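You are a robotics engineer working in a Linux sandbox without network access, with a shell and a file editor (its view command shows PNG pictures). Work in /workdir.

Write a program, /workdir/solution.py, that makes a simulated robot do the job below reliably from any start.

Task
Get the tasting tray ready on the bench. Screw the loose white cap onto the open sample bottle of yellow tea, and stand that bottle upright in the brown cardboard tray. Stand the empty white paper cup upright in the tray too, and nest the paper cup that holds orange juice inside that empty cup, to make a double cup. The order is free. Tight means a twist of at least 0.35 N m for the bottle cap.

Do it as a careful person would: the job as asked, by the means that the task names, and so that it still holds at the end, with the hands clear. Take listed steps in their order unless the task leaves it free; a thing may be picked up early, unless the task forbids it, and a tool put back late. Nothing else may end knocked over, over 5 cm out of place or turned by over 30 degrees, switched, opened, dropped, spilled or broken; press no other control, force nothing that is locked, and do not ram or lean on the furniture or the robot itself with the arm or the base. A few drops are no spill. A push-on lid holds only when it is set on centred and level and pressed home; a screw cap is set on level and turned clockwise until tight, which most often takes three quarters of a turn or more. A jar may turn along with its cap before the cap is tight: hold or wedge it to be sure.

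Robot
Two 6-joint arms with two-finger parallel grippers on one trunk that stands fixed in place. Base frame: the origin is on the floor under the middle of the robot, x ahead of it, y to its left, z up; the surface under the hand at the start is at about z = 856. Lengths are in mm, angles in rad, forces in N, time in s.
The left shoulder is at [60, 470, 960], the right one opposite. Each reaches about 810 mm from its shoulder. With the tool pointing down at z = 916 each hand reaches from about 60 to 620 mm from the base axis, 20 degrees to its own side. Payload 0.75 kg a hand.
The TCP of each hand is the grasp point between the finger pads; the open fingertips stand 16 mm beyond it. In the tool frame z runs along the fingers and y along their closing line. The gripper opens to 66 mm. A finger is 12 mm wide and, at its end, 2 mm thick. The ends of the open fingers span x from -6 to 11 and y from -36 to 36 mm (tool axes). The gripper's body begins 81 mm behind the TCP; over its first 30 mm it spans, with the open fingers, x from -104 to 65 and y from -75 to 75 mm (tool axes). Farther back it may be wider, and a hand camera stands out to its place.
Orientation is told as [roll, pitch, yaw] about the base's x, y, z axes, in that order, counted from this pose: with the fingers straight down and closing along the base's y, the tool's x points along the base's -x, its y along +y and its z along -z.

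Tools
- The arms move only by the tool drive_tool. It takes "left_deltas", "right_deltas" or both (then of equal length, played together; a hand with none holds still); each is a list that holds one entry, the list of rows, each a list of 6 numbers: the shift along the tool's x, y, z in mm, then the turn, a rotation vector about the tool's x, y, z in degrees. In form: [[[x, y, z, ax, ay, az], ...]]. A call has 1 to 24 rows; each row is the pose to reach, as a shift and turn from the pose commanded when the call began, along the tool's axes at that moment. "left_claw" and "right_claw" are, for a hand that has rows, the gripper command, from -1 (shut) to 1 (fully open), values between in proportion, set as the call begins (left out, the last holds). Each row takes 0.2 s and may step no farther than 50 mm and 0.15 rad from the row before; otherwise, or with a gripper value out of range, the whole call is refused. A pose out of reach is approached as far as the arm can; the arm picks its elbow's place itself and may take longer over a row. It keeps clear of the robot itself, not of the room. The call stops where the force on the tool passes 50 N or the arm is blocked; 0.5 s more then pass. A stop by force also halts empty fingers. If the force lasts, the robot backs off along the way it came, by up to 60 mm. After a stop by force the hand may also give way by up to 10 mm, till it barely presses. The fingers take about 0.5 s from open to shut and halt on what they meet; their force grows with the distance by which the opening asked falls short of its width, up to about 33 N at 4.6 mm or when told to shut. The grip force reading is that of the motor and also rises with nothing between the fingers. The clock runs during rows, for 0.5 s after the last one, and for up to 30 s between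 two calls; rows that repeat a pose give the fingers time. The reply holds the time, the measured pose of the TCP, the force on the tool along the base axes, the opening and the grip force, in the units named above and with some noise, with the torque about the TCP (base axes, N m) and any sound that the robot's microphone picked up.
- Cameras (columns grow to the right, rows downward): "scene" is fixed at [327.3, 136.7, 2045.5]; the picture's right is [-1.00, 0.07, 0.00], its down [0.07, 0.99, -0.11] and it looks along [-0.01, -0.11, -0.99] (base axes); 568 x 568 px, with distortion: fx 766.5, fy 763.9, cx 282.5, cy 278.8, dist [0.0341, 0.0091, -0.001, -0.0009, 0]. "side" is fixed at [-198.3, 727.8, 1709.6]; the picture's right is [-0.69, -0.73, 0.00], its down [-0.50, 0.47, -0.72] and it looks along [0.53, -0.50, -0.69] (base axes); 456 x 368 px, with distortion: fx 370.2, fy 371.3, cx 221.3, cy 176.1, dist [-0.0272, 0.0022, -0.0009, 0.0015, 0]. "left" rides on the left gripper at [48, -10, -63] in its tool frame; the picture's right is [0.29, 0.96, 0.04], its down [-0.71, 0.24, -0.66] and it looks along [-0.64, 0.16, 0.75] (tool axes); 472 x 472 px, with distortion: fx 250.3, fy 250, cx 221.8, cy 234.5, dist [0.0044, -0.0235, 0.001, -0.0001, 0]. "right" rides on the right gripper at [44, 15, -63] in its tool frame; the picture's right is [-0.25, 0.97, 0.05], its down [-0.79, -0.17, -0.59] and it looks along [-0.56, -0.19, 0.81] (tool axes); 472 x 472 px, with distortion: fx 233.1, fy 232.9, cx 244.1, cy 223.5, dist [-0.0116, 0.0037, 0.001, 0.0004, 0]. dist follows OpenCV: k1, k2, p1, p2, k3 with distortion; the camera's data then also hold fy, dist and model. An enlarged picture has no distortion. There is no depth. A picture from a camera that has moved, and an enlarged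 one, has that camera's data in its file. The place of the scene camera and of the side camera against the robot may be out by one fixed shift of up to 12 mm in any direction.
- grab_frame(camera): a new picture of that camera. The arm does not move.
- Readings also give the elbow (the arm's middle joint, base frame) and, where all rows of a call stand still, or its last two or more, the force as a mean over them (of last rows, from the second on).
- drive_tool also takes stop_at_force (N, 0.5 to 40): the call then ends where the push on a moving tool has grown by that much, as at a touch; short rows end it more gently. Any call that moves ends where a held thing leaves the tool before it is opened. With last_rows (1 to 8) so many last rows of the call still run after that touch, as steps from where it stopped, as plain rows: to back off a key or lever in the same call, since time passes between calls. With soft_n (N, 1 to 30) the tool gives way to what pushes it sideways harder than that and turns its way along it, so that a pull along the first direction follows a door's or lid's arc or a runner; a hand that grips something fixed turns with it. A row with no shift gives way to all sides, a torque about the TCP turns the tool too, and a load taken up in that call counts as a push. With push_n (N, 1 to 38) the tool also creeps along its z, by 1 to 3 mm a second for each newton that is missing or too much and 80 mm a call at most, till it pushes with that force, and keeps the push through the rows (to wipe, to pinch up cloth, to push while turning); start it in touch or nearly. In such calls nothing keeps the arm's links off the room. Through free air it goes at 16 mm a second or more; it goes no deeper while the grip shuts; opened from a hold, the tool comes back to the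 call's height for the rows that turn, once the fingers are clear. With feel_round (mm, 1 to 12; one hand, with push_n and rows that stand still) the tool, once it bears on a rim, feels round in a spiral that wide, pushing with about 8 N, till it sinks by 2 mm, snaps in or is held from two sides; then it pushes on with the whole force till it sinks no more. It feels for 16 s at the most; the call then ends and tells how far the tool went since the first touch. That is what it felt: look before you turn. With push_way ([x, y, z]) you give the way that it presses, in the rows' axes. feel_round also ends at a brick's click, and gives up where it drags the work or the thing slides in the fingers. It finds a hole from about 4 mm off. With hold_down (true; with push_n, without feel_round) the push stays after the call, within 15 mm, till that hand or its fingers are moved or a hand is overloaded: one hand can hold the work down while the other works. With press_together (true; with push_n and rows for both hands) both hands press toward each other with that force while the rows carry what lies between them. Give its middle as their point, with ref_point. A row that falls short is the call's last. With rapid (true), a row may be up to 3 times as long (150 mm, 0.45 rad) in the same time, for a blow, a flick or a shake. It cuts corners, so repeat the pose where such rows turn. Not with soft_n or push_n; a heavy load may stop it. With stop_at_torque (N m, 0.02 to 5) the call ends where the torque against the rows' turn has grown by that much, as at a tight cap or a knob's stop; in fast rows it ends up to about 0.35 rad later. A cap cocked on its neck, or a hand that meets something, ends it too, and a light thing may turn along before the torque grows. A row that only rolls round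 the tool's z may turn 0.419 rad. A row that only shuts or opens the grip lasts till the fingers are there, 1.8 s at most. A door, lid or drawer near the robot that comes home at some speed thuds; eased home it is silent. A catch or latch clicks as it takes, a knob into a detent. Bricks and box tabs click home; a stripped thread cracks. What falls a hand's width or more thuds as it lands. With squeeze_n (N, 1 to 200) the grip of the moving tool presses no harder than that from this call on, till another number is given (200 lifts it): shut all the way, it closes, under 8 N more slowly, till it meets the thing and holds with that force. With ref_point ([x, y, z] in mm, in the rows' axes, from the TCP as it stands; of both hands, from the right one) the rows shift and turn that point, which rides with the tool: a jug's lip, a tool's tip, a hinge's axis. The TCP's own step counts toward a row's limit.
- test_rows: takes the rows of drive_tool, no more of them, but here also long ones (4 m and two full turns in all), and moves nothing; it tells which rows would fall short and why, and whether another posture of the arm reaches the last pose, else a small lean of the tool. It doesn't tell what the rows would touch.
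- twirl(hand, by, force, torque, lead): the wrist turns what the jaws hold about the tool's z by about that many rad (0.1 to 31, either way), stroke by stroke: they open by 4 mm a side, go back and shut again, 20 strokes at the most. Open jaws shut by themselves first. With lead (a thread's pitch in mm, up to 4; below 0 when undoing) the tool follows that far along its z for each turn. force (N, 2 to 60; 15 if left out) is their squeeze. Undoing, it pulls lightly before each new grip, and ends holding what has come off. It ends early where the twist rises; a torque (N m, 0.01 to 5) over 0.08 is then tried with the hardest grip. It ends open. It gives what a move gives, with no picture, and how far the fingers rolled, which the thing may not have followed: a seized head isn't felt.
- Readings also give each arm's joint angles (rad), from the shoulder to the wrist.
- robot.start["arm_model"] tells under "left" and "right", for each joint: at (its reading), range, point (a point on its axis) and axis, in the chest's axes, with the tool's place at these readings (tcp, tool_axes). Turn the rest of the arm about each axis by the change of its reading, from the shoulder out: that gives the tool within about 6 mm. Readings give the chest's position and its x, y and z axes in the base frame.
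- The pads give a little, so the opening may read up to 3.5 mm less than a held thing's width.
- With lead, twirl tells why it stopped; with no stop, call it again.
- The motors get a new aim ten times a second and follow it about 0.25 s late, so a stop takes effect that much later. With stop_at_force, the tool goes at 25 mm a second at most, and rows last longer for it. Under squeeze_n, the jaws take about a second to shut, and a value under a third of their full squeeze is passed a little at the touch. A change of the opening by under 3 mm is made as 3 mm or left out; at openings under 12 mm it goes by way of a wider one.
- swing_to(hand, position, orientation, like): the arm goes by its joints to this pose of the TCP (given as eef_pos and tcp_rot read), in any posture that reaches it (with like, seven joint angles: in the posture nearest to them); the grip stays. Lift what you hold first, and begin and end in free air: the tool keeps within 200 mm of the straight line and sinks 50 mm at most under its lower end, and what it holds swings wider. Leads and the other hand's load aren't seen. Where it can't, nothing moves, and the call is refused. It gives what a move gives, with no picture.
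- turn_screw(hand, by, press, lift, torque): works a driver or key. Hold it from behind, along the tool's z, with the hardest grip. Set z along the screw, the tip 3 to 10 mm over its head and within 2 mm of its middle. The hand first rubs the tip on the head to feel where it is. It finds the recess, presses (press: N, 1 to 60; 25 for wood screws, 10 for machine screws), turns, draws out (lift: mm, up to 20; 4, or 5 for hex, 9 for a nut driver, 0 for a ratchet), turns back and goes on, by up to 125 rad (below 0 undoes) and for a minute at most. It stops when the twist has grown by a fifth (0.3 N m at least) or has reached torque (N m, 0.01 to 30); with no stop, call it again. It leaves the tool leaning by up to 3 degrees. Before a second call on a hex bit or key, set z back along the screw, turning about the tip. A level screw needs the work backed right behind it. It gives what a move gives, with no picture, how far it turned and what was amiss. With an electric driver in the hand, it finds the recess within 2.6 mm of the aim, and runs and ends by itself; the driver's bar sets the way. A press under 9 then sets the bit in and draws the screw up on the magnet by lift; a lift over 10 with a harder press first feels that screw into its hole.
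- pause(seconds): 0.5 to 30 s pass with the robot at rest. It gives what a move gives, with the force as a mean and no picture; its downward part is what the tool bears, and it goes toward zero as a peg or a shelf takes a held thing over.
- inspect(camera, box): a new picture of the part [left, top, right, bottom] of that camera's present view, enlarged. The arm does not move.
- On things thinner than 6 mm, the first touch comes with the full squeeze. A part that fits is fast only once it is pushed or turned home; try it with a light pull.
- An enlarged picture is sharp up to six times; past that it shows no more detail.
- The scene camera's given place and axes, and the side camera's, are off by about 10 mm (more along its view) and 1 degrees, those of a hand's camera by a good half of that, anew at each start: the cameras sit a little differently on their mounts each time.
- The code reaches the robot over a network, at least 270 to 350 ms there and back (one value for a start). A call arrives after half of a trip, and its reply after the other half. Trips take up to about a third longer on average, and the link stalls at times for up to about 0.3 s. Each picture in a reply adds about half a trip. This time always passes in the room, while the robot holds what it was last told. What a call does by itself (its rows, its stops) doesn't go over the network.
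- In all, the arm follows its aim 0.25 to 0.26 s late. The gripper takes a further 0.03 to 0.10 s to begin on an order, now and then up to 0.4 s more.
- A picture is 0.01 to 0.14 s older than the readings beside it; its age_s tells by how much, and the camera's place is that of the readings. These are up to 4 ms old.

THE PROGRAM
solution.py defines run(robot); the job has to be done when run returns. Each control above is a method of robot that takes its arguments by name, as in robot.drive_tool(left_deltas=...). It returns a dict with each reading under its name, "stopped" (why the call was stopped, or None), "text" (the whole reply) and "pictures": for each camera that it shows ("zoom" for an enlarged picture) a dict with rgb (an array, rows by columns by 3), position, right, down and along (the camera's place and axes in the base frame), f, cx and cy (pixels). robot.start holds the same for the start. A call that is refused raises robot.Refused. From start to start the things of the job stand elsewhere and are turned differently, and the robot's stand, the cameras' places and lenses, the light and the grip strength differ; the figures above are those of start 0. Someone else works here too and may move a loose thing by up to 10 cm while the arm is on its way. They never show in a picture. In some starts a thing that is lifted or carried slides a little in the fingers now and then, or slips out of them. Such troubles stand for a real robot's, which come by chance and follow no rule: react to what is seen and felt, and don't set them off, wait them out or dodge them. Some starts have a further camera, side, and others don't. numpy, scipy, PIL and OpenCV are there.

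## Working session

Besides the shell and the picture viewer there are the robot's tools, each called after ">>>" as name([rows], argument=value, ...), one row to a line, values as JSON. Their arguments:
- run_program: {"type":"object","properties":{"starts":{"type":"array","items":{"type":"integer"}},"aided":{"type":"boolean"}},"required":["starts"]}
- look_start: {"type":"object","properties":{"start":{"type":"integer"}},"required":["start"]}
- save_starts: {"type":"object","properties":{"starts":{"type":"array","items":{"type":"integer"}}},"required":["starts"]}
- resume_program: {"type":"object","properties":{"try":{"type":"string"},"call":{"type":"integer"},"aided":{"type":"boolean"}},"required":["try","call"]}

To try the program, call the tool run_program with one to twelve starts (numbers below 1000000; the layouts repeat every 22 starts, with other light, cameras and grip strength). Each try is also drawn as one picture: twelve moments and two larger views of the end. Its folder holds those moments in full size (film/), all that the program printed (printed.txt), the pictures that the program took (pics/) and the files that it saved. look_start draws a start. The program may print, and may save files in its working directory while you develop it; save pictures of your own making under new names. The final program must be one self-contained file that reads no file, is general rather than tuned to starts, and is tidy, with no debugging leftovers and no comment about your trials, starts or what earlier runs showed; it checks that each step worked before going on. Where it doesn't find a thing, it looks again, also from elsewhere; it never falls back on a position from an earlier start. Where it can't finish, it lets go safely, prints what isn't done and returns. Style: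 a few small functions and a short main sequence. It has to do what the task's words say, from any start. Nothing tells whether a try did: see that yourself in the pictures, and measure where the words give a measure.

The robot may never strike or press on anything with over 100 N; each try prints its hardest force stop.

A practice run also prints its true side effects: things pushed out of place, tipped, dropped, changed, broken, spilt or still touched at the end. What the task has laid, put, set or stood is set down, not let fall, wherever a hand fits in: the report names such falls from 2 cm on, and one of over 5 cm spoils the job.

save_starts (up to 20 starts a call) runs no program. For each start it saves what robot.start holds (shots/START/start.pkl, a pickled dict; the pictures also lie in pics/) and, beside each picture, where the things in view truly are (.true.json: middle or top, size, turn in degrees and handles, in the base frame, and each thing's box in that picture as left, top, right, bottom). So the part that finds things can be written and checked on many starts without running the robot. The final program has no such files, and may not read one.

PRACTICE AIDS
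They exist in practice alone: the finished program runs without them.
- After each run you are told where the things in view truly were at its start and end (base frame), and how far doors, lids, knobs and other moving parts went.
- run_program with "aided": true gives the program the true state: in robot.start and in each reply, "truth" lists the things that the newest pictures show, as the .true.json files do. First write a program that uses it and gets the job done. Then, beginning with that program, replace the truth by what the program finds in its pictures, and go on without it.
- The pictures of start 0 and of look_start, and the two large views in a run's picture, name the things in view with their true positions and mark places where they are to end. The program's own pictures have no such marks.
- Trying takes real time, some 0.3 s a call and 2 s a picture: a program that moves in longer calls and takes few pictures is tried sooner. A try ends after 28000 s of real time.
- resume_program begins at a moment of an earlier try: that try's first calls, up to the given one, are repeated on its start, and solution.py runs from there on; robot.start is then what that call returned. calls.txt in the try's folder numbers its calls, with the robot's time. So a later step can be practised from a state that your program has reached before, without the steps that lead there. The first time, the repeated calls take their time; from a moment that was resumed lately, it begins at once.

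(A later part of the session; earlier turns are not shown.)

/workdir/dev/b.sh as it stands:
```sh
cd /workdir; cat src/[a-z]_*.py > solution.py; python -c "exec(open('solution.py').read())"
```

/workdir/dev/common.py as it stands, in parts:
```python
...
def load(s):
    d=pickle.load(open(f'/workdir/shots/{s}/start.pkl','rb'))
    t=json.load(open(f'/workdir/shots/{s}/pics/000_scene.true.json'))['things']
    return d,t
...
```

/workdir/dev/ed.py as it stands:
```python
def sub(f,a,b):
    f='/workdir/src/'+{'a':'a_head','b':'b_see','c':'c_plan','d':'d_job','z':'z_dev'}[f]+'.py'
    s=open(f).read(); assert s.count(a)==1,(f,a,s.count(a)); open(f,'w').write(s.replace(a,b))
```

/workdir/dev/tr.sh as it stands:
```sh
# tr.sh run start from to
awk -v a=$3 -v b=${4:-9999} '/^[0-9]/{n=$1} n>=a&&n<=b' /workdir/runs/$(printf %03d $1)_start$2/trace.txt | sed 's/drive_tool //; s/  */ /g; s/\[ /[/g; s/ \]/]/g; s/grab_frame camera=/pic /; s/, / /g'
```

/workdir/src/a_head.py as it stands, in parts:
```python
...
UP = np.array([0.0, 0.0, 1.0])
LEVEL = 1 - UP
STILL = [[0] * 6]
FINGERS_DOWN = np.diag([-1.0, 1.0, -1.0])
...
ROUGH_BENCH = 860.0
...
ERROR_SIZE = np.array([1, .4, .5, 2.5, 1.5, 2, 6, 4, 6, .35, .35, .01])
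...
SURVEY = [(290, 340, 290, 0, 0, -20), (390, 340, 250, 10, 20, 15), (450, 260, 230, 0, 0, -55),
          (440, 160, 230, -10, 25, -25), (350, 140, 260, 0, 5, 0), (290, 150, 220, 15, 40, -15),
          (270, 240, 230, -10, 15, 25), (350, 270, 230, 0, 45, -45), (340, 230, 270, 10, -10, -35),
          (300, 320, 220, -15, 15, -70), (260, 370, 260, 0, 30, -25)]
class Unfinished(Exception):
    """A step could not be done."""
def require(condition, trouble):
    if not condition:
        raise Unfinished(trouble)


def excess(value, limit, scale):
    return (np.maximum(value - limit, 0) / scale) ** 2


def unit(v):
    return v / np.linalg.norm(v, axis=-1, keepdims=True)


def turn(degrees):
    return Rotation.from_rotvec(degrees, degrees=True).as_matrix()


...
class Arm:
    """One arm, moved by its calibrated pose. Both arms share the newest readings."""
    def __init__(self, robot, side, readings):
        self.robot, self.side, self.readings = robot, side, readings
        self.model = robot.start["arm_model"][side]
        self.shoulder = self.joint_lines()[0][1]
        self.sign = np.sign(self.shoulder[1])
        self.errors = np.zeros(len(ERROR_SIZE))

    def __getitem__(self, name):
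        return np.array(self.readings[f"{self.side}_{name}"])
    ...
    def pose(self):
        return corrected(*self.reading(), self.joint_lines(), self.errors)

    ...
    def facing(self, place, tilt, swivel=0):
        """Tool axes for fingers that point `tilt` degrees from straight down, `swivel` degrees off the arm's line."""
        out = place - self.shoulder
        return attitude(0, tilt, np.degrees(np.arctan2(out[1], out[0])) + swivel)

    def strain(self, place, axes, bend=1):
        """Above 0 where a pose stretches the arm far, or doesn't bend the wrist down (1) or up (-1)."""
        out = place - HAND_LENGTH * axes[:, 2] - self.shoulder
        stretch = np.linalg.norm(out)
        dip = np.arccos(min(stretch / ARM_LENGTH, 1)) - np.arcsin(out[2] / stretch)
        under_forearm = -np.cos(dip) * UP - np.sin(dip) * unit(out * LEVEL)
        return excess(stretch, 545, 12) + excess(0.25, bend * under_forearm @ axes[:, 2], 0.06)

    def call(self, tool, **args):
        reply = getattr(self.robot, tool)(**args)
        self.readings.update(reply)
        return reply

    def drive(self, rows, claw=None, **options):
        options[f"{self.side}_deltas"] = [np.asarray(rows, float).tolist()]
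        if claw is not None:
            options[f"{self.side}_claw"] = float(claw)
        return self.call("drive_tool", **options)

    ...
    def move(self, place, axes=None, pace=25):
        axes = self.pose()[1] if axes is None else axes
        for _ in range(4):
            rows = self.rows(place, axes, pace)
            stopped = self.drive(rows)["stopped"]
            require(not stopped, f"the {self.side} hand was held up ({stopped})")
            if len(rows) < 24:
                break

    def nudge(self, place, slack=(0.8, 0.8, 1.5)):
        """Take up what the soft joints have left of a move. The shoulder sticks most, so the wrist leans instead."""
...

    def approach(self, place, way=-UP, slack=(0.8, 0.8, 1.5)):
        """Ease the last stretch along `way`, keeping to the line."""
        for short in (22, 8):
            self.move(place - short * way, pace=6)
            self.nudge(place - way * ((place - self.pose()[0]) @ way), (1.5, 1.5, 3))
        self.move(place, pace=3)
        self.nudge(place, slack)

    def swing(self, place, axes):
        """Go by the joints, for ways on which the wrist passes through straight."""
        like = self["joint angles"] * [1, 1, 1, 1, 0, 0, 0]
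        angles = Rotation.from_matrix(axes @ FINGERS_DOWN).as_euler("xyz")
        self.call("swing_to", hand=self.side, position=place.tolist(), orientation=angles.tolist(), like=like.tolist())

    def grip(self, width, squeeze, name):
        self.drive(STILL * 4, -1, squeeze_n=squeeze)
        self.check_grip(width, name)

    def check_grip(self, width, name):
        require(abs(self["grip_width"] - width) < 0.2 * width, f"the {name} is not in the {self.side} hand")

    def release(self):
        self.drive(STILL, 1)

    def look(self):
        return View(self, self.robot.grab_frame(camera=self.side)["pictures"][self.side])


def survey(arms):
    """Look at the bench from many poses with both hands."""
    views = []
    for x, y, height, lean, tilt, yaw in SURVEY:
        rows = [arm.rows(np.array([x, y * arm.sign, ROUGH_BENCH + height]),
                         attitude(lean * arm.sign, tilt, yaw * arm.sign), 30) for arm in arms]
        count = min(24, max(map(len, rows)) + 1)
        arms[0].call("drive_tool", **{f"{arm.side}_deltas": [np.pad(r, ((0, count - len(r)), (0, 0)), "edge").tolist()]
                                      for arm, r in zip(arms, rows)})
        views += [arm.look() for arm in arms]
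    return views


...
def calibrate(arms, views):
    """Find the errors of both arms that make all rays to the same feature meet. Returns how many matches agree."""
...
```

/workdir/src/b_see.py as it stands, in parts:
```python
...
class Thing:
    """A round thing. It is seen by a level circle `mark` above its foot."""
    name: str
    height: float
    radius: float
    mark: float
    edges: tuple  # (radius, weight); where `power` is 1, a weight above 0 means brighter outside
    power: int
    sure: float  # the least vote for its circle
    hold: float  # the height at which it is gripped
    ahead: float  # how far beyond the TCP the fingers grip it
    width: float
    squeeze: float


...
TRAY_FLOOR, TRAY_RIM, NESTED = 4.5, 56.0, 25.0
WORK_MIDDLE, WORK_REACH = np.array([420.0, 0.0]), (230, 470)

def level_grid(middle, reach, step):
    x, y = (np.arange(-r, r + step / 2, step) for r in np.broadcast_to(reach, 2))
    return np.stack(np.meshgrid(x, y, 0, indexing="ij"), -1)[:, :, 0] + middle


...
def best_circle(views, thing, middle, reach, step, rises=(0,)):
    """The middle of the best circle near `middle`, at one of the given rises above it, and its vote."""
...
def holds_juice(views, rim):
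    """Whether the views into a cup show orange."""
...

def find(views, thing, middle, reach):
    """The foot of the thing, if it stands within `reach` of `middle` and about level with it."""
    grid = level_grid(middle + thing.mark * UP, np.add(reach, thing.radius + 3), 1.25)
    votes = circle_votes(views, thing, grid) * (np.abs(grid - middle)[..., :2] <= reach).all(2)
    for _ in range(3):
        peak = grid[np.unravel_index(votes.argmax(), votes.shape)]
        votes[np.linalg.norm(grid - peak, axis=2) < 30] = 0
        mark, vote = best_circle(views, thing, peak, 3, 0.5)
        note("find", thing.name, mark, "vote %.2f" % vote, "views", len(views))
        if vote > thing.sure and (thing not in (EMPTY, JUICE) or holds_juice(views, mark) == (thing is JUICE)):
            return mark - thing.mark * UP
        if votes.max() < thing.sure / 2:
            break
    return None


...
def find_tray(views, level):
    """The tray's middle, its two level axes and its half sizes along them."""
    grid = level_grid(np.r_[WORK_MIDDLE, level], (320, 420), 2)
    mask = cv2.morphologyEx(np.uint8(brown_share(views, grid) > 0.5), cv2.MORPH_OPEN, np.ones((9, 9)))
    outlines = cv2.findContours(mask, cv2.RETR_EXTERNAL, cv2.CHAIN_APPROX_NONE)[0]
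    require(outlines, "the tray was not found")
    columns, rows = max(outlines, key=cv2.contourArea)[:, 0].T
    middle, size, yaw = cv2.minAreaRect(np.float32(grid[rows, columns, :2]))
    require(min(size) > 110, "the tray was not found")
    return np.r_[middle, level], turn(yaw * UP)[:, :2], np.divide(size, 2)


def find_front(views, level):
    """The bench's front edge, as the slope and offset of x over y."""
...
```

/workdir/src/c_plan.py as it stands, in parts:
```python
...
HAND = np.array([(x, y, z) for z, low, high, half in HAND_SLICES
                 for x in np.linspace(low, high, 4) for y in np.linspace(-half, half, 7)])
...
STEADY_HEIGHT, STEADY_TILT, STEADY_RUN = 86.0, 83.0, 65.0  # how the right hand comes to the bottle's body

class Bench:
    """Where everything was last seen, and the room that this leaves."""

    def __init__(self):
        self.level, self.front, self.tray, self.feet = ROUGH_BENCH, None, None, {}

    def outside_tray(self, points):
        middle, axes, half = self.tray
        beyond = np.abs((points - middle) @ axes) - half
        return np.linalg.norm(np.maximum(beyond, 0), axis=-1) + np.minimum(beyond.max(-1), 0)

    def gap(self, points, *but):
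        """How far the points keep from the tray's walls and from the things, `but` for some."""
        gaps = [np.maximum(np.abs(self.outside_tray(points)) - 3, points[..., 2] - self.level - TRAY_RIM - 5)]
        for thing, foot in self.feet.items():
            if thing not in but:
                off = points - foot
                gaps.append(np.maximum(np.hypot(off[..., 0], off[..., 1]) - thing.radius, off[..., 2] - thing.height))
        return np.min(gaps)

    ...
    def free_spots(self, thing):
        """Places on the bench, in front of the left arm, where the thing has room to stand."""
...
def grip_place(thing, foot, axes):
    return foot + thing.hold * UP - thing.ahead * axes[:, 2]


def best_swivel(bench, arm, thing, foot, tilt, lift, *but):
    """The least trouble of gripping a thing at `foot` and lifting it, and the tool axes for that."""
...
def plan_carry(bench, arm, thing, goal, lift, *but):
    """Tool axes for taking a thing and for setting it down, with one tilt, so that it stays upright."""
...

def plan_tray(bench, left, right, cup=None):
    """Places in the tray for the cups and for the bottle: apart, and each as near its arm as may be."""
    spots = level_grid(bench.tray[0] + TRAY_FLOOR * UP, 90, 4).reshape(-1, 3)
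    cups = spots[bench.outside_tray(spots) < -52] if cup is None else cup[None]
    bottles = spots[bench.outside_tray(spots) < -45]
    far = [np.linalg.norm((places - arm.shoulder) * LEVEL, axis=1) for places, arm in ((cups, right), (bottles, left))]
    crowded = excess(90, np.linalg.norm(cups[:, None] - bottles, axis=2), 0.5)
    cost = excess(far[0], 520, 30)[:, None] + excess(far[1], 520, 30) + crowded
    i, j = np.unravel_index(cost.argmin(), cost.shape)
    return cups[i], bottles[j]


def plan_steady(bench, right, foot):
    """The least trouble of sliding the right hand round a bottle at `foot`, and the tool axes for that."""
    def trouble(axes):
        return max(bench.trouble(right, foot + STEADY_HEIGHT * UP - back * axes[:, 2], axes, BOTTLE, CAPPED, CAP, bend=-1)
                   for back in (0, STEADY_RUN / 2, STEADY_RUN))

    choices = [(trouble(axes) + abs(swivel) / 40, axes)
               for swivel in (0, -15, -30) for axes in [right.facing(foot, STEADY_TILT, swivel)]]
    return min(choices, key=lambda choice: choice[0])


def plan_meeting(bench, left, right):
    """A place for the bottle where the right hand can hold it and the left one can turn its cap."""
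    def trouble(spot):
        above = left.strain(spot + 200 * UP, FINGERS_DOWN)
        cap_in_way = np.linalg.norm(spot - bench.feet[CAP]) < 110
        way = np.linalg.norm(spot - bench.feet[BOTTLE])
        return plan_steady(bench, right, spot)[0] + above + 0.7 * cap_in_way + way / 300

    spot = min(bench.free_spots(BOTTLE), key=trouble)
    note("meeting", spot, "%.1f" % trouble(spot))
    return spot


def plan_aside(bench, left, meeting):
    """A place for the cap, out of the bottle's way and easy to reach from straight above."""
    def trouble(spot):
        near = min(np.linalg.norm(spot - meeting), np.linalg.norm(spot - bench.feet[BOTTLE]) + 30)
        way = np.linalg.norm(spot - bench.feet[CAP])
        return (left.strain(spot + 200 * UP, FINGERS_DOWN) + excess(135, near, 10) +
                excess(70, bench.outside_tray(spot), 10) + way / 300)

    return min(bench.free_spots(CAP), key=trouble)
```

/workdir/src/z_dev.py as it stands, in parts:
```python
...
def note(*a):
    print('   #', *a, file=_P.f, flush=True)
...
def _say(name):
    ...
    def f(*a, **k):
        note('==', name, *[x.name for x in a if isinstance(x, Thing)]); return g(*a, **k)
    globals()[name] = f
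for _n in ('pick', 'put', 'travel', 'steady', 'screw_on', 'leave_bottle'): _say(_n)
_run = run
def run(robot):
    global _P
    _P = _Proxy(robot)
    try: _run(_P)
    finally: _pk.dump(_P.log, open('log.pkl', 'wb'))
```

>>> resume_program(try="017_start9", call=197, aided=true)

```text
start 9: the program ran to its end; ended at 360 s after 50 calls; force stops 0; side effects: tea sample is still touched; tea sample/cap is still touched; picture: runs/018_start9/film.png
truly, at the start (base frame, mm): tea sample bottle middle [421.0, 242.0, 923.0], turned 73.0 degrees; delivery tray top [488.0, -48.0, 854.0], turned 5.0 degrees; paper tasting cup middle [465.0, -242.0, 883.0], turned 71.0 degrees; paper tasting cup middle [365.0, -272.0, 883.0], turned 148.0 degrees; bottle cap middle [347.0, 79.0, 858.0], turned -148.0 degrees; cardboard delivery tray middle [488.0, -48.0, 878.0], turned 5.0 degrees; delivery card middle [590.0, -222.0, 850.0], turned -85.0 degrees; spares drawer middle [403.0, -332.0, 724.0], slid to 0.0 (shut 0.0, open 330.0); stationery drawer middle [410.0, 62.0, 724.0], slid to 0.0 (shut 0.0, open 330.0)
truly, at the end (base frame, mm): tea sample bottle middle [399.0, 190.0, 924.0], turned 63.0 degrees; delivery tray top [488.0, -48.0, 854.0], turned 5.0 degrees; paper tasting cup middle [507.0, -68.0, 887.0], turned 84.0 degrees; paper tasting cup middle [507.0, -68.0, 912.0], turned 157.0 degrees; bottle cap middle [397.0, 190.0, 992.0], turned 106.0 degrees; stationery drawer middle [410.0, 62.0, 724.0], slid to 0.0 (shut 0.0, open 330.0); cardboard delivery tray middle [488.0, -48.0, 878.0], turned 5.0 degrees; tag drawer middle [418.0, 455.0, 724.0], slid to 0.0 (shut 0.0, open 330.0); bottle cap middle [825.0, 265.0, 992.0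], turned 21.0 degrees; green tea bottle middle [825.0, 265.0, 923.0], turned 21.0 degrees
truly, parts that move: spares drawer slides from 0 (shut) to 330 (open) mm: 0 at the start, 0 to 0 on the way, 0 at the end; stationery drawer slides from 0 (shut) to 330 (open) mm: 0 at the start, 0 to 0 on the way, 0 at the end; tag drawer slides from 0 (shut) to 330 (open) mm: 0 at the start, 0 to 0 on the way, 0 at the end
```

```bash
cd /workdir && sh dev/tr.sh 18 9 0 | grep -v " T \|pic " | sed 's/0\. 0\. 0\. 0\. 0\.//; s/-> .* Tz/Tz/' | cut -c1-200 | awk '/^ #/{printf "%s", $0; next}{printf "\n%s", $0}'
```

```text
1 313.1 pause seconds=0.5
2 315.8 squeeze_n=20 left 4x[ 0.] left_claw=-1.0 Tz-0.01 w38.0 g17.6
3 317.0 left 2x[ -1.] Tz0.18 w38.0 g17.6 # R -0.12 q6 -132.4 [('tle' 63.0) ('cap' 103.0)]
5 318.7 left 2x[ -1.] Tz-0.01 w38.0 g17.2 # R 0.0 q6 -132.3 [('tle' 63.0) ('cap' 103.0)]
7 320.4 left 2x[ -1.] Tz-0.13 w38.0 g17.4 # R 0.17 q6 -131.5 [('tle' 63.0) ('cap' 104.0)]
9 322.1 left 2x[ -1.] Tz-0.11 w38.0 g17.5 # R 0.07 q6 -130.9 [('tle' 63.0) ('cap' 105.0)]
11 323.7 left 2x[ -1.] Tz-0.13 w38.0 g18.1 # R 0.12 q6 -129.6 [('tle' 63.0) ('cap' 106.0)]
13 325.4 left 2x[ 2.] Tz0.12 w38.0 g17.6 # R -0.11 q6 -130.4 [('tle' 63.0) ('cap' 105.0)]
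15 327.1 left 2x[ 2.] Tz0.24 w38.0 g17.2 # R -0.18 q6 -132.3 [('tle' 63.0) ('cap' 103.0)]
17 328.8 left 2x[ 2.] Tz0.65 w38.0 g17.5 # R -0.57 q6 -132.9 [('tle' 63.0) ('cap' 103.0)]
19 330.5 left 2x[ 2.] Tz0.67 w38.0 g17.4 # R -0.6 q6 -134.6 [('tle' 63.0) ('cap' 103.0)]
21 332.1 left 2x[ 2.] Tz0.75 w38.0 g17.2 # R -0.66 q6 -136.2 [('tle' 63.0) ('cap' 103.0)]
23 333.8 left 2x[ 2.] Tz0.79 w38.0 g17.7 # R -0.63 q6 -138.3 [('tle' 63.0) ('cap' 103.0)]
25 335.9 squeeze_n=200 left 4x[ 0.] left_claw=-1.0 Tz0.76 w37.8 g31.7
26 337.6 squeeze_n=200 right 4x[ 0.] right_claw=-1.0 Tz-0.53 w52.8 g30.0
27 338.8 left 2x[ 3.] Tz1.27 w37.8 g32.3 # R -1.07 q6 -139.5 [('tle' 62.0) ('cap' 102.0)]
29 340.5 left 2x[ 3.] Tz0.75 w36.5 g27.6 # R -0.67 q6 -144.4 [('tle' 63.0) ('cap' 103.0)]
31 342.8 left 2x[ 3.] Tz0.56 w35.8 g31.8 # R -0.51 q6 -147.9 [('tle' 63.0) ('cap' 103.0)]
33 344.5 left 2x[ 3.] Tz0.81 w35.2 g30.0 # R -0.73 q6 -150.3 [('tle' 63.0) ('cap' 103.0)]
35 346.2 left 2x[ 3.] Tz0.51 w34.5 g28.2 # R -0.43 q6 -154.3 [('tle' 63.0) ('cap' 103.0)]
37 348.3 left 1x[ 0.] left_claw=1.0 Tz0.03 w65.5 g0.1
38 350.1 squeeze_n=200 left 4x[ 0.] left_claw=-1.0 Tz0.0 w36.5 g32.1
39 351.4 left 2x[ -1.] Tz0.19 w36.5 g31.8 # R -0.19 q6 -154.3 [('tle' 63.0) ('cap' 103.0)]
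41 353.0 left 2x[ -1.] Tz0.02 w36.5 g31.8 # R -0.05 q6 -154.2 [('tle' 63.0) ('cap' 103.0)]
43 354.7 left 2x[ -1.] Tz-0.12 w36.5 g32.0 # R 0.05 q6 -154.0 [('tle' 63.0) ('cap' 104.0)]
45 356.4 left 2x[ -1.] Tz-0.11 w36.5 g31.5 # R 0.11 q6 -152.8 [('tle' 63.0) ('cap' 105.0)]
47 358.1 left 2x[ -1.] Tz-0.12 w36.5 g31.4 # R 0.13 q6 -151.6 [('tle' 63.0) ('cap' 106.0)]
49 359.8 left 2x[ -1.] Tz-0.13 w36.5 g32.2 # R 0.12 q6 -151.1 [('tle' 63.0) ('cap' 106.0)]
```

```bash
cd /workdir
python - <<'E'
import sys; sys.path.insert(0,'dev')
from ed import sub
sub('a','''        self.errors = np.zeros(len(ERROR_SIZE))
''','''        self.errors = np.zeros(len(ERROR_SIZE))
        self.load, self.taken_with = None, None  # what the hand carries, and the tool axes that it was taken with
''')
sub('a','''        self.readings.update(reply)
        return reply
''','''        self.readings.update(reply)
        return reply
''')
sub('a','''        reply = getattr(self.robot, tool)(**args)
''','''        try:
            reply = getattr(self.robot, tool)(**args)
        except self.robot.Refused as refusal:
            raise Unfinished(f"the {self.side} arm refused a move ({refusal})") from refusal
''')
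sub('a','''            if len(rows) < 24:
                break
''','''            if len(rows) < 24:
                break
        require(np.linalg.norm(self.pose()[0] - place) < 45, f"the {self.side} hand could not reach its goal")
''')
sub('a','for short in (22, 8):','for short in stops:')
sub('a','def approach(self, place, way=-UP, slack=(0.8, 0.8, 1.5)):','def approach(self, place, stops, way=-UP, slack=(0.8, 0.8, 1.5)):')
sub('a','"""Ease the last stretch along `way`, keeping to the line."""','"""Ease the last stretch along `way`, getting back on the line at `stops` mm before the end."""')
sub('a','''    def swing(self, place, axes):''','''    def lift(self, height):
        place = self.pose()[0] + height * UP
        self.move(place, pace=8)
        self.nudge(place, (6, 6, 5))

    def roll(self, to, pace=23, **options):
        """Turn the hand about its own axis till the last joint reads `to` degrees; less is clockwise."""
        by = np.degrees(self["joint angles"][-1]) - to
        count = min(24, int(abs(by) / pace) + 1)
        return self.drive(np.linspace(0, [0, 0, 0, 0, 0, by], count + 1)[1:], **options)

    def swing(self, place, axes):''')
sub('a','''    def grip(self, width, squeeze, name):
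        self.drive(STILL * 4, -1, squeeze_n=squeeze)
        self.check_grip(width, name)

    def check_grip(self, width, name):
        require(abs(self["grip_width"] - width) < 0.2 * width, f"the {name} is not in the {self.side} hand")

    def release(self):
        self.drive(STILL, 1)
''','''    def holds(self, thing):
        return thing.widths[0] < self["grip_width"] < thing.widths[1]

    def check_grip(self, thing):
        require(self.holds(thing), f"the {thing.name} is not in the {self.side} hand")

    def grip(self, thing):
        self.drive(STILL * 4, -1, squeeze_n=thing.squeeze)
        self.check_grip(thing)

    def release(self):
        self.drive(STILL, 1)
        self.load = None
''')
sub('a','''def survey(arms):
    """Look at the bench from many poses with both hands."""
    views = []
    for x, y, height, lean, tilt, yaw in SURVEY:
        rows = [arm.rows(np.array([x, y * arm.sign, ROUGH_BENCH + height]),''','''def survey(arms, outward=0):
    """Look at the bench from many poses with both hands."""
    views = []
    for x, y, height, lean, tilt, yaw in SURVEY:
        rows = [arm.rows(np.array([x, (y + outward) * arm.sign, ROUGH_BENCH + height]),''')
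s=open('src/b_see.py').read()
a=s.index('    width: float\n'); b=s.index('WORK_MIDDLE, WORK_REACH =')
s=s[:a]+'''    widths: tuple  # the least and the greatest opening of a hand that holds it
    squeeze: float


TRAY_FLOOR, TRAY_RIM, NESTED = 4.5, 56.0, 25.0
CAP = Thing("cap", 16.3, 20, 16.3, ((19.05, -1.0),), 1, 0.6, 10, 9, (35, 43), 26)
BOTTLE = Thing("bottle", 146, 29, 133.3, ((19.9, -0.6), (16.8, 0.6)), 1, 0.36, 98, 0, (48, 61), 20)
CAPPED = replace(BOTTLE, name="capped bottle", height=150, mark=150, edges=((19.05, 1.0),), power=2, sure=0.4)
EMPTY = Thing("empty cup", 66.5, 29.5, 66.5, ((29.0, 1.0),), 2, 0.38, 55, 0, (34, 61), 5.5)
JUICE = replace(EMPTY, name="juice cup")
DOUBLE = replace(EMPTY, name="double cup", height=EMPTY.height + NESTED, mark=EMPTY.mark + NESTED)
'''+s[b:]
s=s.replace('''        if vote > thing.sure and (thing not in (EMPTY, JUICE) or holds_juice(views, mark) == (thing is JUICE)):''',
'''        if vote > thing.sure and (thing not in (EMPTY, JUICE, DOUBLE) or holds_juice(views, mark) != (thing is EMPTY)):''')
s=s.replace('''def find(views, thing, middle, reach):
    """The foot of the thing, if it stands within `reach` of `middle` and about level with it."""
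    grid = level_grid(middle + thing.mark * UP, np.add(reach, thing.radius + 3), 1.25)
''','''def find(bench, views, thing, middle, reach):
    """The foot of the thing, if it stands within `reach` of `middle`."""
    grid = bench.ground(level_grid(middle, np.add(reach, thing.radius + 3), 1.25)) + thing.mark * UP
''')
s=s.replace('np.array([420.0, 0.0]), (230, 470)','np.array([420.0, 0.0, 0.0]), (230, 470)').replace('np.r_[WORK_MIDDLE, level]','WORK_MIDDLE + level * UP')
open('src/b_see.py','w').write(s)
sub('c','''        self.level, self.front, self.tray, self.feet = ROUGH_BENCH, None, None, {}
''','''        self.level, self.front, self.tray, self.feet, self.tight = ROUGH_BENCH, None, None, Feet(), False
''')
sub('c','''class Bench:''','''class Feet(dict):
    def __missing__(self, thing):
        raise Unfinished(f"the {thing.name} was not found")


class Bench:''')
sub('c','''    def gap(self, points, *but):''','''    def ground(self, points):
        """The points of the bench or the tray's floor under these points."""
        return points * LEVEL + (self.level + TRAY_FLOOR * (self.outside_tray(points) < 0))[..., None] * UP

    def in_tray(self, thing):
        return thing in self.feet and self.outside_tray(self.feet[thing]) < -22

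    def gap(self, points, *but):''')
s=open('src/c_plan.py').read()
a=s.index('def plan_tray('); b=s.index('def plan_steady(')
s=s[:a]+'''def plan_tray(bench, left, right):
    """Places in the tray for the cups and for the bottle: apart, and each as near its arm as may be."""
    spots = level_grid(bench.tray[0] + TRAY_FLOOR * UP, 90, 4).reshape(-1, 3)
    cups, bottles = (np.array([bench.feet[thing] for thing in things if bench.in_tray(thing)] or
                              spots[bench.outside_tray(spots) < -margin])
                     for things, margin in (((EMPTY, DOUBLE), 52), ((CAPPED,), 48)))
    far = [np.linalg.norm((places - arm.shoulder) * LEVEL, axis=1) for places, arm in ((cups, right), (bottles, left))]
    crowded = excess(90, np.linalg.norm(cups[:, None] - bottles, axis=2), 0.5)
    cost = excess(far[0], 520, 30)[:, None] + excess(far[1], 520, 30) + crowded
    i, j = np.unravel_index(cost.argmin(), cost.shape)
    return cups[i], bottles[j]


'''+s[b:]
a=s.index('def plan_meeting('); b=s.index('def plan_aside(')
s=s[:a]+'''def plan_meeting(bench, left, right, bottle):
    """A place for the bottle where the right hand can hold it and the left one can turn its cap."""
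    def trouble(spot):
        above = left.strain(spot + 200 * UP, FINGERS_DOWN)
        cap_in_way = CAP in bench.feet and np.linalg.norm(spot - bench.feet[CAP]) < 110
        way = np.linalg.norm(spot - bench.feet[bottle])
        return plan_steady(bench, right, spot)[0] + above + 0.7 * cap_in_way + way / 300 + 0.5 * (way > 0)

    spot = min(bench.free_spots(bottle) + [bench.feet[bottle]], key=trouble)
    note("meeting", spot, "%.1f" % trouble(spot))
    return spot


'''+s[b:]
open('src/c_plan.py','w').write(s)
E
cat > src/d_job.py <<'E'


def look_around(bench, views):
    """Find the tray and the things anew."""
    def spot(thing):
        foot = find(bench, views, thing, WORK_MIDDLE, WORK_REACH)
        if foot is not None:
            bench.feet[thing] = foot
        return foot is not None

    bench.tray = find_tray(views, bench.level)
    bench.feet.clear()
    spot(BOTTLE if spot(CAP) else CAPPED)
    if not spot(DOUBLE):
        spot(EMPTY), spot(JUICE)
    note(bench.level, np.array(bench.front) * [100, 1], bench.tray[0], bench.tray[2])


def get_ready(bench, arms):
    views = survey(arms)
    note("matches", calibrate(arms, views))
    np.save("err.npy", [arm.errors for arm in arms])
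    top = best_circle(views, CAP, WORK_MIDDLE + (ROUGH_BENCH + CAP.mark) * UP, WORK_REACH, 2, (-12, -4, 4, 12))[0]
    bench.level = best_circle(views[::2], CAP, top, 8, 0.5, np.arange(-7, 7.1, 0.5))[0][2] - CAP.mark
    bench.front = find_front(views, bench.level)
    look_around(bench, views)


def locate(bench, arm, thing):
    """Look again, from close by, where a thing stands."""
    foot = find(bench, [arm.look()], thing, bench.feet[thing], 14)
    require(foot is not None, f"the {thing.name} is not where it was expected")
    note("moved", foot - bench.feet[thing])
    bench.feet[thing] = foot
    return foot


def travel(bench, arm, place, axes):
    """Up, across and down: as low as leaves room for the hand and for what it carries."""
    (here, now), load = arm.pose(), arm.load
    parts, spin = np.linspace(0, 1, 16)[:, None], Rotation.from_matrix(now.T @ axes).as_rotvec(degrees=True)
    body = HAND @ (now @ turn(parts * spin)).transpose(0, 2, 1)
    if load:
        rim = turn(np.arange(0, 360, 30)[:, None] * UP) @ [load.radius, 0, -load.hold - load.ahead]
        body = np.concatenate([body, np.tile(rim, (len(parts), 1, 1))], 1)
    for level in min(here[2], place[2]) + np.arange(0, 220, 5):
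        start, end = (np.r_[point[:2], max(point[2], level)] for point in (here, place))
        if bench.gap((start + parts * (end - start))[:, None] + body - 10 * UP, load) > 14:
            break
    if start[2] > here[2] + 2:
        arm.lift(start[2] - here[2])
    if np.linalg.norm(spin) > 120 and abs(arm["joint angles"][-1]) > 1:
        arm.roll(0, 8 if load else 23)
    arm.move(end, axes, 15 if load else 25)
    if end[2] > place[2] + 2:
        arm.nudge(end, (3, 3, 10))
    if load: arm.look()  # dev
    arm.move(place, axes, 10)


def park(bench, arm):
    place = np.array([280, 360 * arm.sign, bench.level + 235])
    if np.linalg.norm(arm.pose()[0] - place) > 50:
        travel(bench, arm, place, arm.facing(place, 0))


def above(thing, foot, axes):
    """Where the hand waits over a thing."""
    return grip_place(thing, foot, axes) + (thing.height - thing.hold + 45) * UP


def pick(bench, arm, thing, axes):
    travel(bench, arm, above(thing, bench.feet[thing], axes), axes)
    arm.approach(grip_place(thing, locate(bench, arm, thing), axes), (38, 22, 8))
    arm.look()  # dev
    arm.grip(thing)
    arm.look()  # dev
    note("offset", arm.pose()[1].T @ (bench.feet[thing] + thing.hold * UP - arm.pose()[0]))
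    arm.load, arm.taken_with = thing, axes
    arm.lift(30)
    arm.check_grip(thing)
    arm.look()  # dev


def lower(arm, foot, axes):
    """Set down what the hand carries, and draw the hand off it."""
    thing = arm.load
    arm.approach(grip_place(thing, foot, axes), (20, 7), slack=(2, 2, 3))
    arm.check_grip(thing)
    arm.look()  # dev
    arm.release()
    arm.move(above(thing, foot, axes) + 10 * UP, axes, 8)


def put(bench, arm, foot, axes):
    thing = arm.load
    travel(bench, arm, grip_place(thing, foot, axes) + 30 * UP, axes)
    lower(arm, foot, axes)
    bench.feet[thing] = foot
    locate(bench, arm, thing)


def carry(bench, arm, thing, goal):
    take, leave = plan_carry(bench, arm, thing, goal, 85 if bench.outside_tray(goal) < 0 else 45)
    pick(bench, arm, thing, take)
    put(bench, arm, goal, leave)


def nest(bench, arm):
    take, leave = plan_carry(bench, arm, JUICE, bench.feet[EMPTY] + NESTED * UP, 75, EMPTY)
    pick(bench, arm, JUICE, take)
    travel(bench, arm, grip_place(JUICE, bench.feet[EMPTY], leave) + 88 * UP, leave)
    foot = locate(bench, arm, EMPTY)
    arm.nudge(grip_place(JUICE, foot, leave) + 85 * UP, (1.5, 1.5, 8))
    lower(arm, foot + (NESTED + 6) * UP, leave)  # the fingertips end just over the outer cup's rim
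    del bench.feet[EMPTY], bench.feet[JUICE]
    bench.feet[DOUBLE] = foot
    locate(bench, arm, DOUBLE)


def steady(bench, right, bottle):
    """Hold the standing bottle by its body."""
    axes = right.facing(bench.feet[bottle], 45)
    travel(bench, right, bench.feet[bottle] + 215 * UP - 70 * unit(axes[:, 2] * LEVEL), axes)
    place = locate(bench, right, bottle) + STEADY_HEIGHT * UP
    axes = plan_steady(bench, right, bench.feet[bottle])[1]
    start = place - STEADY_RUN * axes[:, 2]
    right.swing(start + 90 * UP - 40 * axes[:, 2], axes)
    right.move(start + 50 * UP, axes, 10)
    right.move(start, axes, 6)
    right.nudge(start, (2, 2, 3))
    right.approach(place, (36, 20, 7), axes[:, 2], (1.5, 1.5, 4))
    right.grip(bottle)


def leave_bottle(bench, right):
    place, axes = right.pose()
    start = place - STEADY_RUN * axes[:, 2]
    right.move(start + 10 * UP, axes, 8)
    right.move(start + 100 * UP - 40 * axes[:, 2], axes, 12)
    place = np.array([300, -150, bench.level + 240])
    right.swing(place, right.facing(place, 20))


def seat_cap(bench, left, axes):
    """Lower the cap over the neck. Where it lands on the rim, feel round for the way in."""
    travel(bench, left, grip_place(CAP, bench.feet[BOTTLE] + (BOTTLE.height + 35) * UP, axes), axes)
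    on_rim = grip_place(CAP, locate(bench, left, BOTTLE) + BOTTLE.height * UP, axes)
    left.approach(on_rim + 3 * UP, (20, 7), slack=(0.7, 0.7, 2.5))
    left.check_grip(CAP)
    left.look()  # dev
    for wide in (4, 7):
        left.drive(STILL * 2, push_n=8, feel_round=wide)
        left.look()  # dev
        note('sunk', on_rim - left.pose()[0])
        if left.pose()[0][2] < on_rim[2] - 6:
            del bench.feet[CAP]
            bench.feet[CAPPED], left.load = bench.feet.pop(BOTTLE), None
            return
    raise Unfinished("the cap did not go onto the neck")


def ease_tight(left):
    """Turn on in small steps till the wrist feels the full twist."""
    for _ in range(14):
        left.drive([[0, 0, 0, 0, 0, 2.5]] * 2)
        if left["wrist_torque"][2] > TWIST:
            return True
    return False


def screw_down(left, place):
    """Run the cap down stroke by stroke. A stroke's stop springs back, so the last degrees are eased in."""
    for _ in range(5):
        stopped = left.roll(-WOUND, 13, push_n=4, stop_at_torque=0.4)["stopped"]
        left.look()  # dev
        left.release()
        left.roll(WOUND)
        left.nudge(place, (1.2, 1.2, 3))
        left.grip(CAP)
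        if stopped and ease_tight(left):
            left.look()  # dev
            return
    raise Unfinished("the cap did not come tight")


def double_cups(bench, left, right):
    outer = DOUBLE if DOUBLE in bench.feet else EMPTY
    if not bench.in_tray(outer):
        carry(bench, right, outer, plan_tray(bench, left, right)[0])
    if outer is EMPTY:
        nest(bench, right)


def close_bottle(bench, left, right):
    bottle = CAPPED if CAPPED in bench.feet else BOTTLE
    meeting = plan_meeting(bench, left, right, bottle)
    if bottle is BOTTLE and (np.linalg.norm(meeting - bench.feet[CAP]) < 110 or
                             best_swivel(bench, left, CAP, bench.feet[CAP], 0, 80, BOTTLE)[0] > 1.5):
        carry(bench, left, CAP, plan_aside(bench, left, meeting))
    if np.linalg.norm(meeting - bench.feet[bottle]) > 0:
        carry(bench, left, bottle, meeting)
    if bottle is BOTTLE:
        pick(bench, left, CAP, best_swivel(bench, left, CAP, bench.feet[CAP], 0, 80)[1])
    park(bench, left)
    steady(bench, right, bottle)
    axes = left.facing(meeting, 0, WOUND)
    on_neck = (CAPPED.height - CAP.height) * UP
    if bottle is BOTTLE:
        seat_cap(bench, left, axes)
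    else:
        travel(bench, left, above(CAPPED, bench.feet[CAPPED], axes), axes)
        left.approach(grip_place(CAP, locate(bench, left, CAPPED) + on_neck, axes), (22, 8))
        left.grip(CAP)
    screw_down(left, grip_place(CAP, bench.feet[CAPPED] + on_neck, axes))
    bench.tight = True


def stand_bottle(bench, left, right):
    require(bench.tight, "its cap is not tight")
    carry(bench, left, CAPPED, plan_tray(bench, left, right)[1])


def clear_hands(bench, arms):
    """Let go and draw both hands back. What one still carries goes back to where it was taken."""
    for arm in arms:
        if not (arm.load and arm.holds(arm.load)):
            arm.release()
        if arm.pose()[1][2, 2] > -0.3:  # only the hand round the bottle lies level
            leave_bottle(bench, arm)
        if arm.load in (None, CAP):
            park(bench, arm)
    for arm in arms:
        if arm.load:
            put(bench, arm, bench.feet[arm.load], arm.taken_with)
            park(bench, arm)


WOUND, TWIST = 150, 0.55
STEPS = [("the cups are not doubled in the tray", lambda bench: bench.in_tray(DOUBLE), double_cups),
         ("the cap is not tight on the bottle", lambda bench: bench.tight, close_bottle),
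         ("the bottle does not stand in the tray", lambda bench: bench.in_tray(CAPPED), stand_bottle)]


def run(robot):
    readings, bench = dict(robot.start), Bench()
    arms = [Arm(robot, side, readings) for side in ("left", "right")]
    get_ready(bench, arms)
    for attempt in range(5):
        try:
            for _, done, step in STEPS:
                if not done(bench):
                    step(bench, *arms)
                    clear_hands(bench, arms)
        except Unfinished as trouble:
            print("trouble:", trouble); note("TROUBLE", trouble)
            clear_hands(bench, arms)
        look_around(bench, survey(arms, 30 * (attempt % 3)))
        if all(done(bench) for _, done, _ in STEPS):
            break
    for missing, done, _ in STEPS:
        if not done(bench):
            print("not done:", missing)
E
python - <<'E'
s=open('/workdir/src/z_dev.py').read()
s=s.replace("('pick', 'put', 'travel', 'steady', 'screw_on', 'leave_bottle')","('pick', 'lower', 'travel', 'steady', 'seat_cap', 'screw_down', 'leave_bottle', 'clear_hands', 'look_around')")
s=s.replace("""        note('==', name, *[x.name for x in a if isinstance(x, Thing)]); return g(*a, **k)""","""        note('==', name, *[x.name for x in a if isinstance(x, Thing)])
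        if isinstance(a[0], Bench): _B[len(_P.log) - 1] = dict(a[0].__dict__, feet={t.name: f for t, f in a[0].feet.items()})
        return g(*a, **k)""")
s=s.replace("_run = run\n","_run = run; _B = {}\n").replace("finally: _pk.dump(_P.log, open('log.pkl', 'wb'))","finally: _pk.dump(_P.log, open('log.pkl', 'wb')); _pk.dump(_B, open('bench.pkl', 'wb'))")
open('/workdir/src/z_dev.py','w').write(s)
E
sh dev/b.sh; df -h /workdir | tail -1; du -sh runs/015_start9
```

```text
/dev/vda        252G  3.0G   79G   4% /
51M	runs/015_start9
```

>>> run_program(starts=[1,3,9,12], aided=true)

```text
start 1: the program ran to its end; ended at 498 s after 302 calls; force stops 0; side effects: none; picture: runs/019_start1/film.png
truly, at the start (base frame, mm): tea sample bottle middle [485.0, 227.0, 929.0], turned 162.0 degrees; delivery tray top [451.0, 49.0, 860.0], turned 11.0 degrees; paper tasting cup middle [324.0, -157.0, 889.0], turned 125.0 degrees; paper tasting cup middle [446.0, -145.0, 889.0], turned 9.0 degrees; bottle cap middle [327.0, 264.0, 864.0], turned -38.0 degrees; cardboard delivery tray middle [451.0, 49.0, 885.0], turned 11.0 degrees; delivery card middle [555.0, -50.0, 856.0], turned -75.0 degrees; stationery drawer middle [365.0, 168.0, 729.0], slid to 0.0 (shut 0.0, open 330.0); spares drawer middle [382.0, -225.0, 729.0], slid to 0.0 (shut 0.0, open 330.0); kitchen scale tare button middle [654.0, -115.0, 874.0], slid to -0.0 (shut 0.0, open 2.0)
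truly, at the end (base frame, mm): tea sample bottle middle [463.0, 79.0, 933.0], turned 145.0 degrees; delivery tray top [443.0, 39.0, 860.0], turned 19.0 degrees; paper tasting cup middle [401.0, -6.0, 893.0], turned 143.0 degrees; paper tasting cup middle [401.0, -6.0, 918.0], turned 33.0 degrees; bottle cap middle [463.0, 79.0, 1001.0], turned -167.0 degrees; bottle cap middle [615.0, 590.0, 1053.0], turned -88.0 degrees; bottle cap middle [571.0, 688.0, 1048.0], turned -98.0 degrees; tag drawer middle [348.0, 561.0, 729.0], slid to 0.0 (shut 0.0, open 330.0); oolong tea bottle middle [615.0, 590.0, 957.0], turned -88.0 degrees; spares drawer middle [382.0, -225.0, 729.0], slid to 0.0 (shut 0.0, open 330.0)
truly, parts that move: stationery drawer slides from 0 (shut) to 330 (open) mm: 0 at the start, 0 to 0 on the way, 0 at the end; spares drawer slides from 0 (shut) to 330 (open) mm: 0 at the start, 0 to 0 on the way, 0 at the end; kitchen scale tare button slides from 0 (shut) to 2 (open) mm: -0 at the start, -0 to -0 on the way, -0 at the end; print button slides from 0 (shut) to 3 (open) mm: -0 at the start, -0 to -0 on the way, -0 at the end; power button slides from 0 (shut) to 3 (open) mm: -0 at the start, -0 to -0 on the way, -0 at the end; tag drawer slides from 0 (shut) to 330 (open) mm: 0 at the start, 0 to 0 on the way, 0 at the end; sticker roll lid turns from 0 (shut) to 105 (open) degrees: -0 at the start, -0 to -0 on the way, -0 at the end
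trouble: the empty cup is not where it was expected

start 3: the program crashed; ended at 471 s after 303 calls; force stops 0; side effects: none; picture: runs/019_start3/film.png
truly, at the start (base frame, mm): tea sample bottle middle [511.0, 227.0, 925.0], turned 16.0 degrees; delivery tray top [455.0, 46.0, 856.0], turned 11.0 degrees; paper tasting cup middle [409.0, -107.0, 885.0], turned -34.0 degrees; paper tasting cup middle [518.0, -176.0, 885.0], turned -97.0 degrees; bottle cap middle [332.0, 213.0, 860.0], turned -141.0 degrees; cardboard delivery tray middle [455.0, 46.0, 880.0], turned 11.0 degrees; stationery drawer middle [367.0, 183.0, 726.0], slid to 0.0 (shut 0.0, open 330.0); delivery card middle [597.0, -79.0, 852.0], turned -73.0 degrees; spares drawer middle [403.0, -209.0, 726.0], slid to 0.0 (shut 0.0, open 330.0)
truly, at the end (base frame, mm): tea sample bottle middle [450.0, 75.0, 929.0], turned -23.0 degrees; delivery tray top [455.0, 46.0, 856.0], turned 11.0 degrees; paper tasting cup middle [403.0, -6.0, 889.0], turned 131.0 degrees; paper tasting cup middle [403.0, -6.0, 914.0], turned 77.0 degrees; bottle cap middle [450.0, 75.0, 998.0], turned 104.0 degrees; sponge middle [588.0, -355.0, 868.0]
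truly, parts that move: stationery drawer slides from 0 (shut) to 330 (open) mm: 0 at the start, 0 to 0 on the way, 0 at the end; spares drawer slides from 0 (shut) to 330 (open) mm: 0 at the start, 0 to 0 on the way, 0 at the end; kitchen scale tare button slides from 0 (shut) to 2 (open) mm: -0 at the start, -0 to -0 on the way, -0 at the end; print button slides from 0 (shut) to 3 (open) mm: -0 at the start, -0 to -0 on the way, -0 at the end; power button slides from 0 (shut) to 3 (open) mm: -0 at the start, -0 to -0 on the way, -0 at the end; sticker roll lid turns from 0 (shut) to 105 (open) degrees: -0 at the start, -0 to -0 on the way, -0 at the end; tag drawer slides from 0 (shut) to 330 (open) mm: 0 at the start, 0 to 0 on the way, 0 at the end
Traceback (most recent call last):
  File "solution.py", line 865, in run
    try: _run(_P)
         ~~~~^^^^
  File "solution.py", line 815, in run
    look_around(bench, survey(arms, 30 * (attempt % 3)))
    ~~~~~~~~~~~^^^^^^^^^^^^^^^^^^^^^^^^^^^^^^^^^^^^^^^^^
  File "solution.py", line 858, in f
    return g(*a, **k)
  File "solution.py", line 568, in look_around
    bench.tray = find_tray(views, bench.level)
                 ~~~~~~~~~^^^^^^^^^^^^^^^^^^^^
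  File "solution.py", line 415, in find_tray
    require(min(size) > 110, "the tray was not found")
    ~~~~~~~^^^^^^^^^^^^^^^^^^^^^^^^^^^^^^^^^^^^^^^^^^^
  File "solution.py", line 36, in require
    raise Unfinished(trouble)
<run_path>.Unfinished: the tray was not found

start 9: the program crashed; ended at 425 s after 260 calls; force stops 0; side effects: none; picture: runs/019_start9/film.png
truly, at the start (base frame, mm): tea sample bottle middle [421.0, 242.0, 923.0], turned 73.0 degrees; delivery tray top [488.0, -48.0, 854.0], turned 5.0 degrees; paper tasting cup middle [465.0, -242.0, 883.0], turned 71.0 degrees; paper tasting cup middle [365.0, -272.0, 883.0], turned 148.0 degrees; bottle cap middle [347.0, 79.0, 858.0], turned -148.0 degrees; cardboard delivery tray middle [488.0, -48.0, 878.0], turned 5.0 degrees; delivery card middle [590.0, -222.0, 850.0], turned -85.0 degrees; spares drawer middle [403.0, -332.0, 724.0], slid to 0.0 (shut 0.0, open 330.0); stationery drawer middle [410.0, 62.0, 724.0], slid to 0.0 (shut 0.0, open 330.0)
truly, at the end (base frame, mm): tea sample bottle middle [434.0, -35.0, 927.0], turned 40.0 degrees; delivery tray top [488.0, -48.0, 854.0], turned 5.0 degrees; paper tasting cup middle [511.0, -71.0, 887.0], turned 83.0 degrees; paper tasting cup middle [511.0, -71.0, 912.0], turned 157.0 degrees; bottle cap middle [434.0, -35.0, 996.0], turned 80.0 degrees; spares drawer middle [403.0, -332.0, 724.0], slid to 0.0 (shut 0.0, open 330.0); tag drawer middle [418.0, 455.0, 724.0], slid to 0.0 (shut 0.0, open 330.0); sponge middle [584.0, -505.0, 866.0]; bottle cap middle [686.0, 467.0, 1048.0], turned -91.0 degrees
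truly, parts that move: spares drawer slides from 0 (shut) to 330 (open) mm: 0 at the start, 0 to 0 on the way, 0 at the end; stationery drawer slides from 0 (shut) to 330 (open) mm: 0 at the start, 0 to 0 on the way, 0 at the end; tag drawer slides from 0 (shut) to 330 (open) mm: 0 at the start, 0 to 0 on the way, 0 at the end; kitchen scale tare button slides from 0 (shut) to 2 (open) mm: -0 at the start, -0 to -0 on the way, -0 at the end; print button slides from 0 (shut) to 3 (open) mm: -0 at the start, -0 to -0 on the way, -0 at the end; power button slides from 0 (shut) to 3 (open) mm: -0 at the start, -0 to -0 on the way, -0 at the end; sticker roll lid turns from 0 (shut) to 105 (open) degrees: -0 at the start, -0 to -0 on the way, -0 at the end
Traceback (most recent call last):
  File "solution.py", line 865, in run
    try: _run(_P)
         ~~~~^^^^
  File "solution.py", line 815, in run
    look_around(bench, survey(arms, 30 * (attempt % 3)))
    ~~~~~~~~~~~^^^^^^^^^^^^^^^^^^^^^^^^^^^^^^^^^^^^^^^^^
  File "solution.py", line 858, in f
    return g(*a, **k)
  File "solution.py", line 568, in look_around
    bench.tray = find_tray(views, bench.level)
                 ~~~~~~~~~^^^^^^^^^^^^^^^^^^^^
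  File "solution.py", line 415, in find_tray
    require(min(size) > 110, "the tray was not found")
    ~~~~~~~^^^^^^^^^^^^^^^^^^^^^^^^^^^^^^^^^^^^^^^^^^^
  File "solution.py", line 36, in require
    raise Unfinished(trouble)
<run_path>.Unfinished: the tray was not found

start 12: the program crashed; ended at 478 s after 283 calls; force stops 0; side effects: none; picture: runs/019_start12/film.png
truly, at the start (base frame, mm): tea sample bottle middle [404.0, 323.0, 941.0], turned 142.0 degrees; delivery tray top [422.0, 20.0, 872.0], turned 11.0 degrees; paper tasting cup middle [320.0, -220.0, 901.0], turned -152.0 degrees; paper tasting cup middle [474.0, -208.0, 901.0], turned -82.0 degrees; bottle cap middle [347.0, 212.0, 876.0], turned -72.0 degrees; cardboard delivery tray middle [422.0, 20.0, 896.0], turned 11.0 degrees; delivery card middle [559.0, -100.0, 867.0], turned -102.0 degrees; stationery drawer middle [343.0, 160.0, 741.0], slid to 0.0 (shut 0.0, open 330.0); spares drawer middle [336.0, -234.0, 741.0], slid to 0.0 (shut 0.0, open 330.0); sponge middle [478.0, -378.0, 884.0]
truly, at the end (base frame, mm): tea sample bottle middle [440.0, 51.0, 945.0], turned 102.0 degrees; delivery tray top [422.0, 20.0, 872.0], turned 11.0 degrees; paper tasting cup middle [367.0, -14.0, 905.0], turned -122.0 degrees; paper tasting cup middle [367.0, -14.0, 930.0], turned -43.0 degrees; sponge middle [478.0, -378.0, 884.0]; bottle cap middle [440.0, 51.0, 1013.0], turned 150.0 degrees; spares drawer middle [336.0, -234.0, 741.0], slid to 0.0 (shut 0.0, open 330.0); bottle cap middle [619.0, 565.0, 1065.0], turned -91.0 degrees; bottle cap middle [580.0, 665.0, 1060.0], turned -101.0 degrees; stationery drawer middle [343.0, 160.0, 741.0], slid to 0.0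 (shut 0.0, open 330.0)
truly, parts that move: stationery drawer slides from 0 (shut) to 330 (open) mm: 0 at the start, 0 to 0 on the way, 0 at the end; spares drawer slides from 0 (shut) to 330 (open) mm: 0 at the start, 0 to 0 on the way, 0 at the end; print button slides from 0 (shut) to 3 (open) mm: -0 at the start, -0 to -0 on the way, -0 at the end; sticker roll lid turns from 0 (shut) to 105 (open) degrees: -0 at the start, -0 to -0 on the way, -0 at the end; power button slides from 0 (shut) to 3 (open) mm: -0 at the start, -0 to -0 on the way, -0 at the end; kitchen scale tare button slides from 0 (shut) to 2 (open) mm: -0 at the start, -0 to -0 on the way, -0 at the end; tag drawer slides from 0 (shut) to 330 (open) mm: 0 at the start, 0 to 0 on the way, 0 at the end
Traceback (most recent call last):
  File "solution.py", line 865, in run
    try: _run(_P)
         ~~~~^^^^
  File "solution.py", line 815, in run
    look_around(bench, survey(arms, 30 * (attempt % 3)))
    ~~~~~~~~~~~^^^^^^^^^^^^^^^^^^^^^^^^^^^^^^^^^^^^^^^^^
  File "solution.py", line 858, in f
    return g(*a, **k)
  File "solution.py", line 568, in look_around
    bench.tray = find_tray(views, bench.level)
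                 ~~~~~~~~~^^^^^^^^^^^^^^^^^^^^
  File "solution.py", line 415, in find_tray
    require(min(size) > 110, "the tray was not found")
    ~~~~~~~^^^^^^^^^^^^^^^^^^^^^^^^^^^^^^^^^^^^^^^^^^^
  File "solution.py", line 36, in require
    raise Unfinished(trouble)
<run_path>.Unfinished: the tray was not found
```

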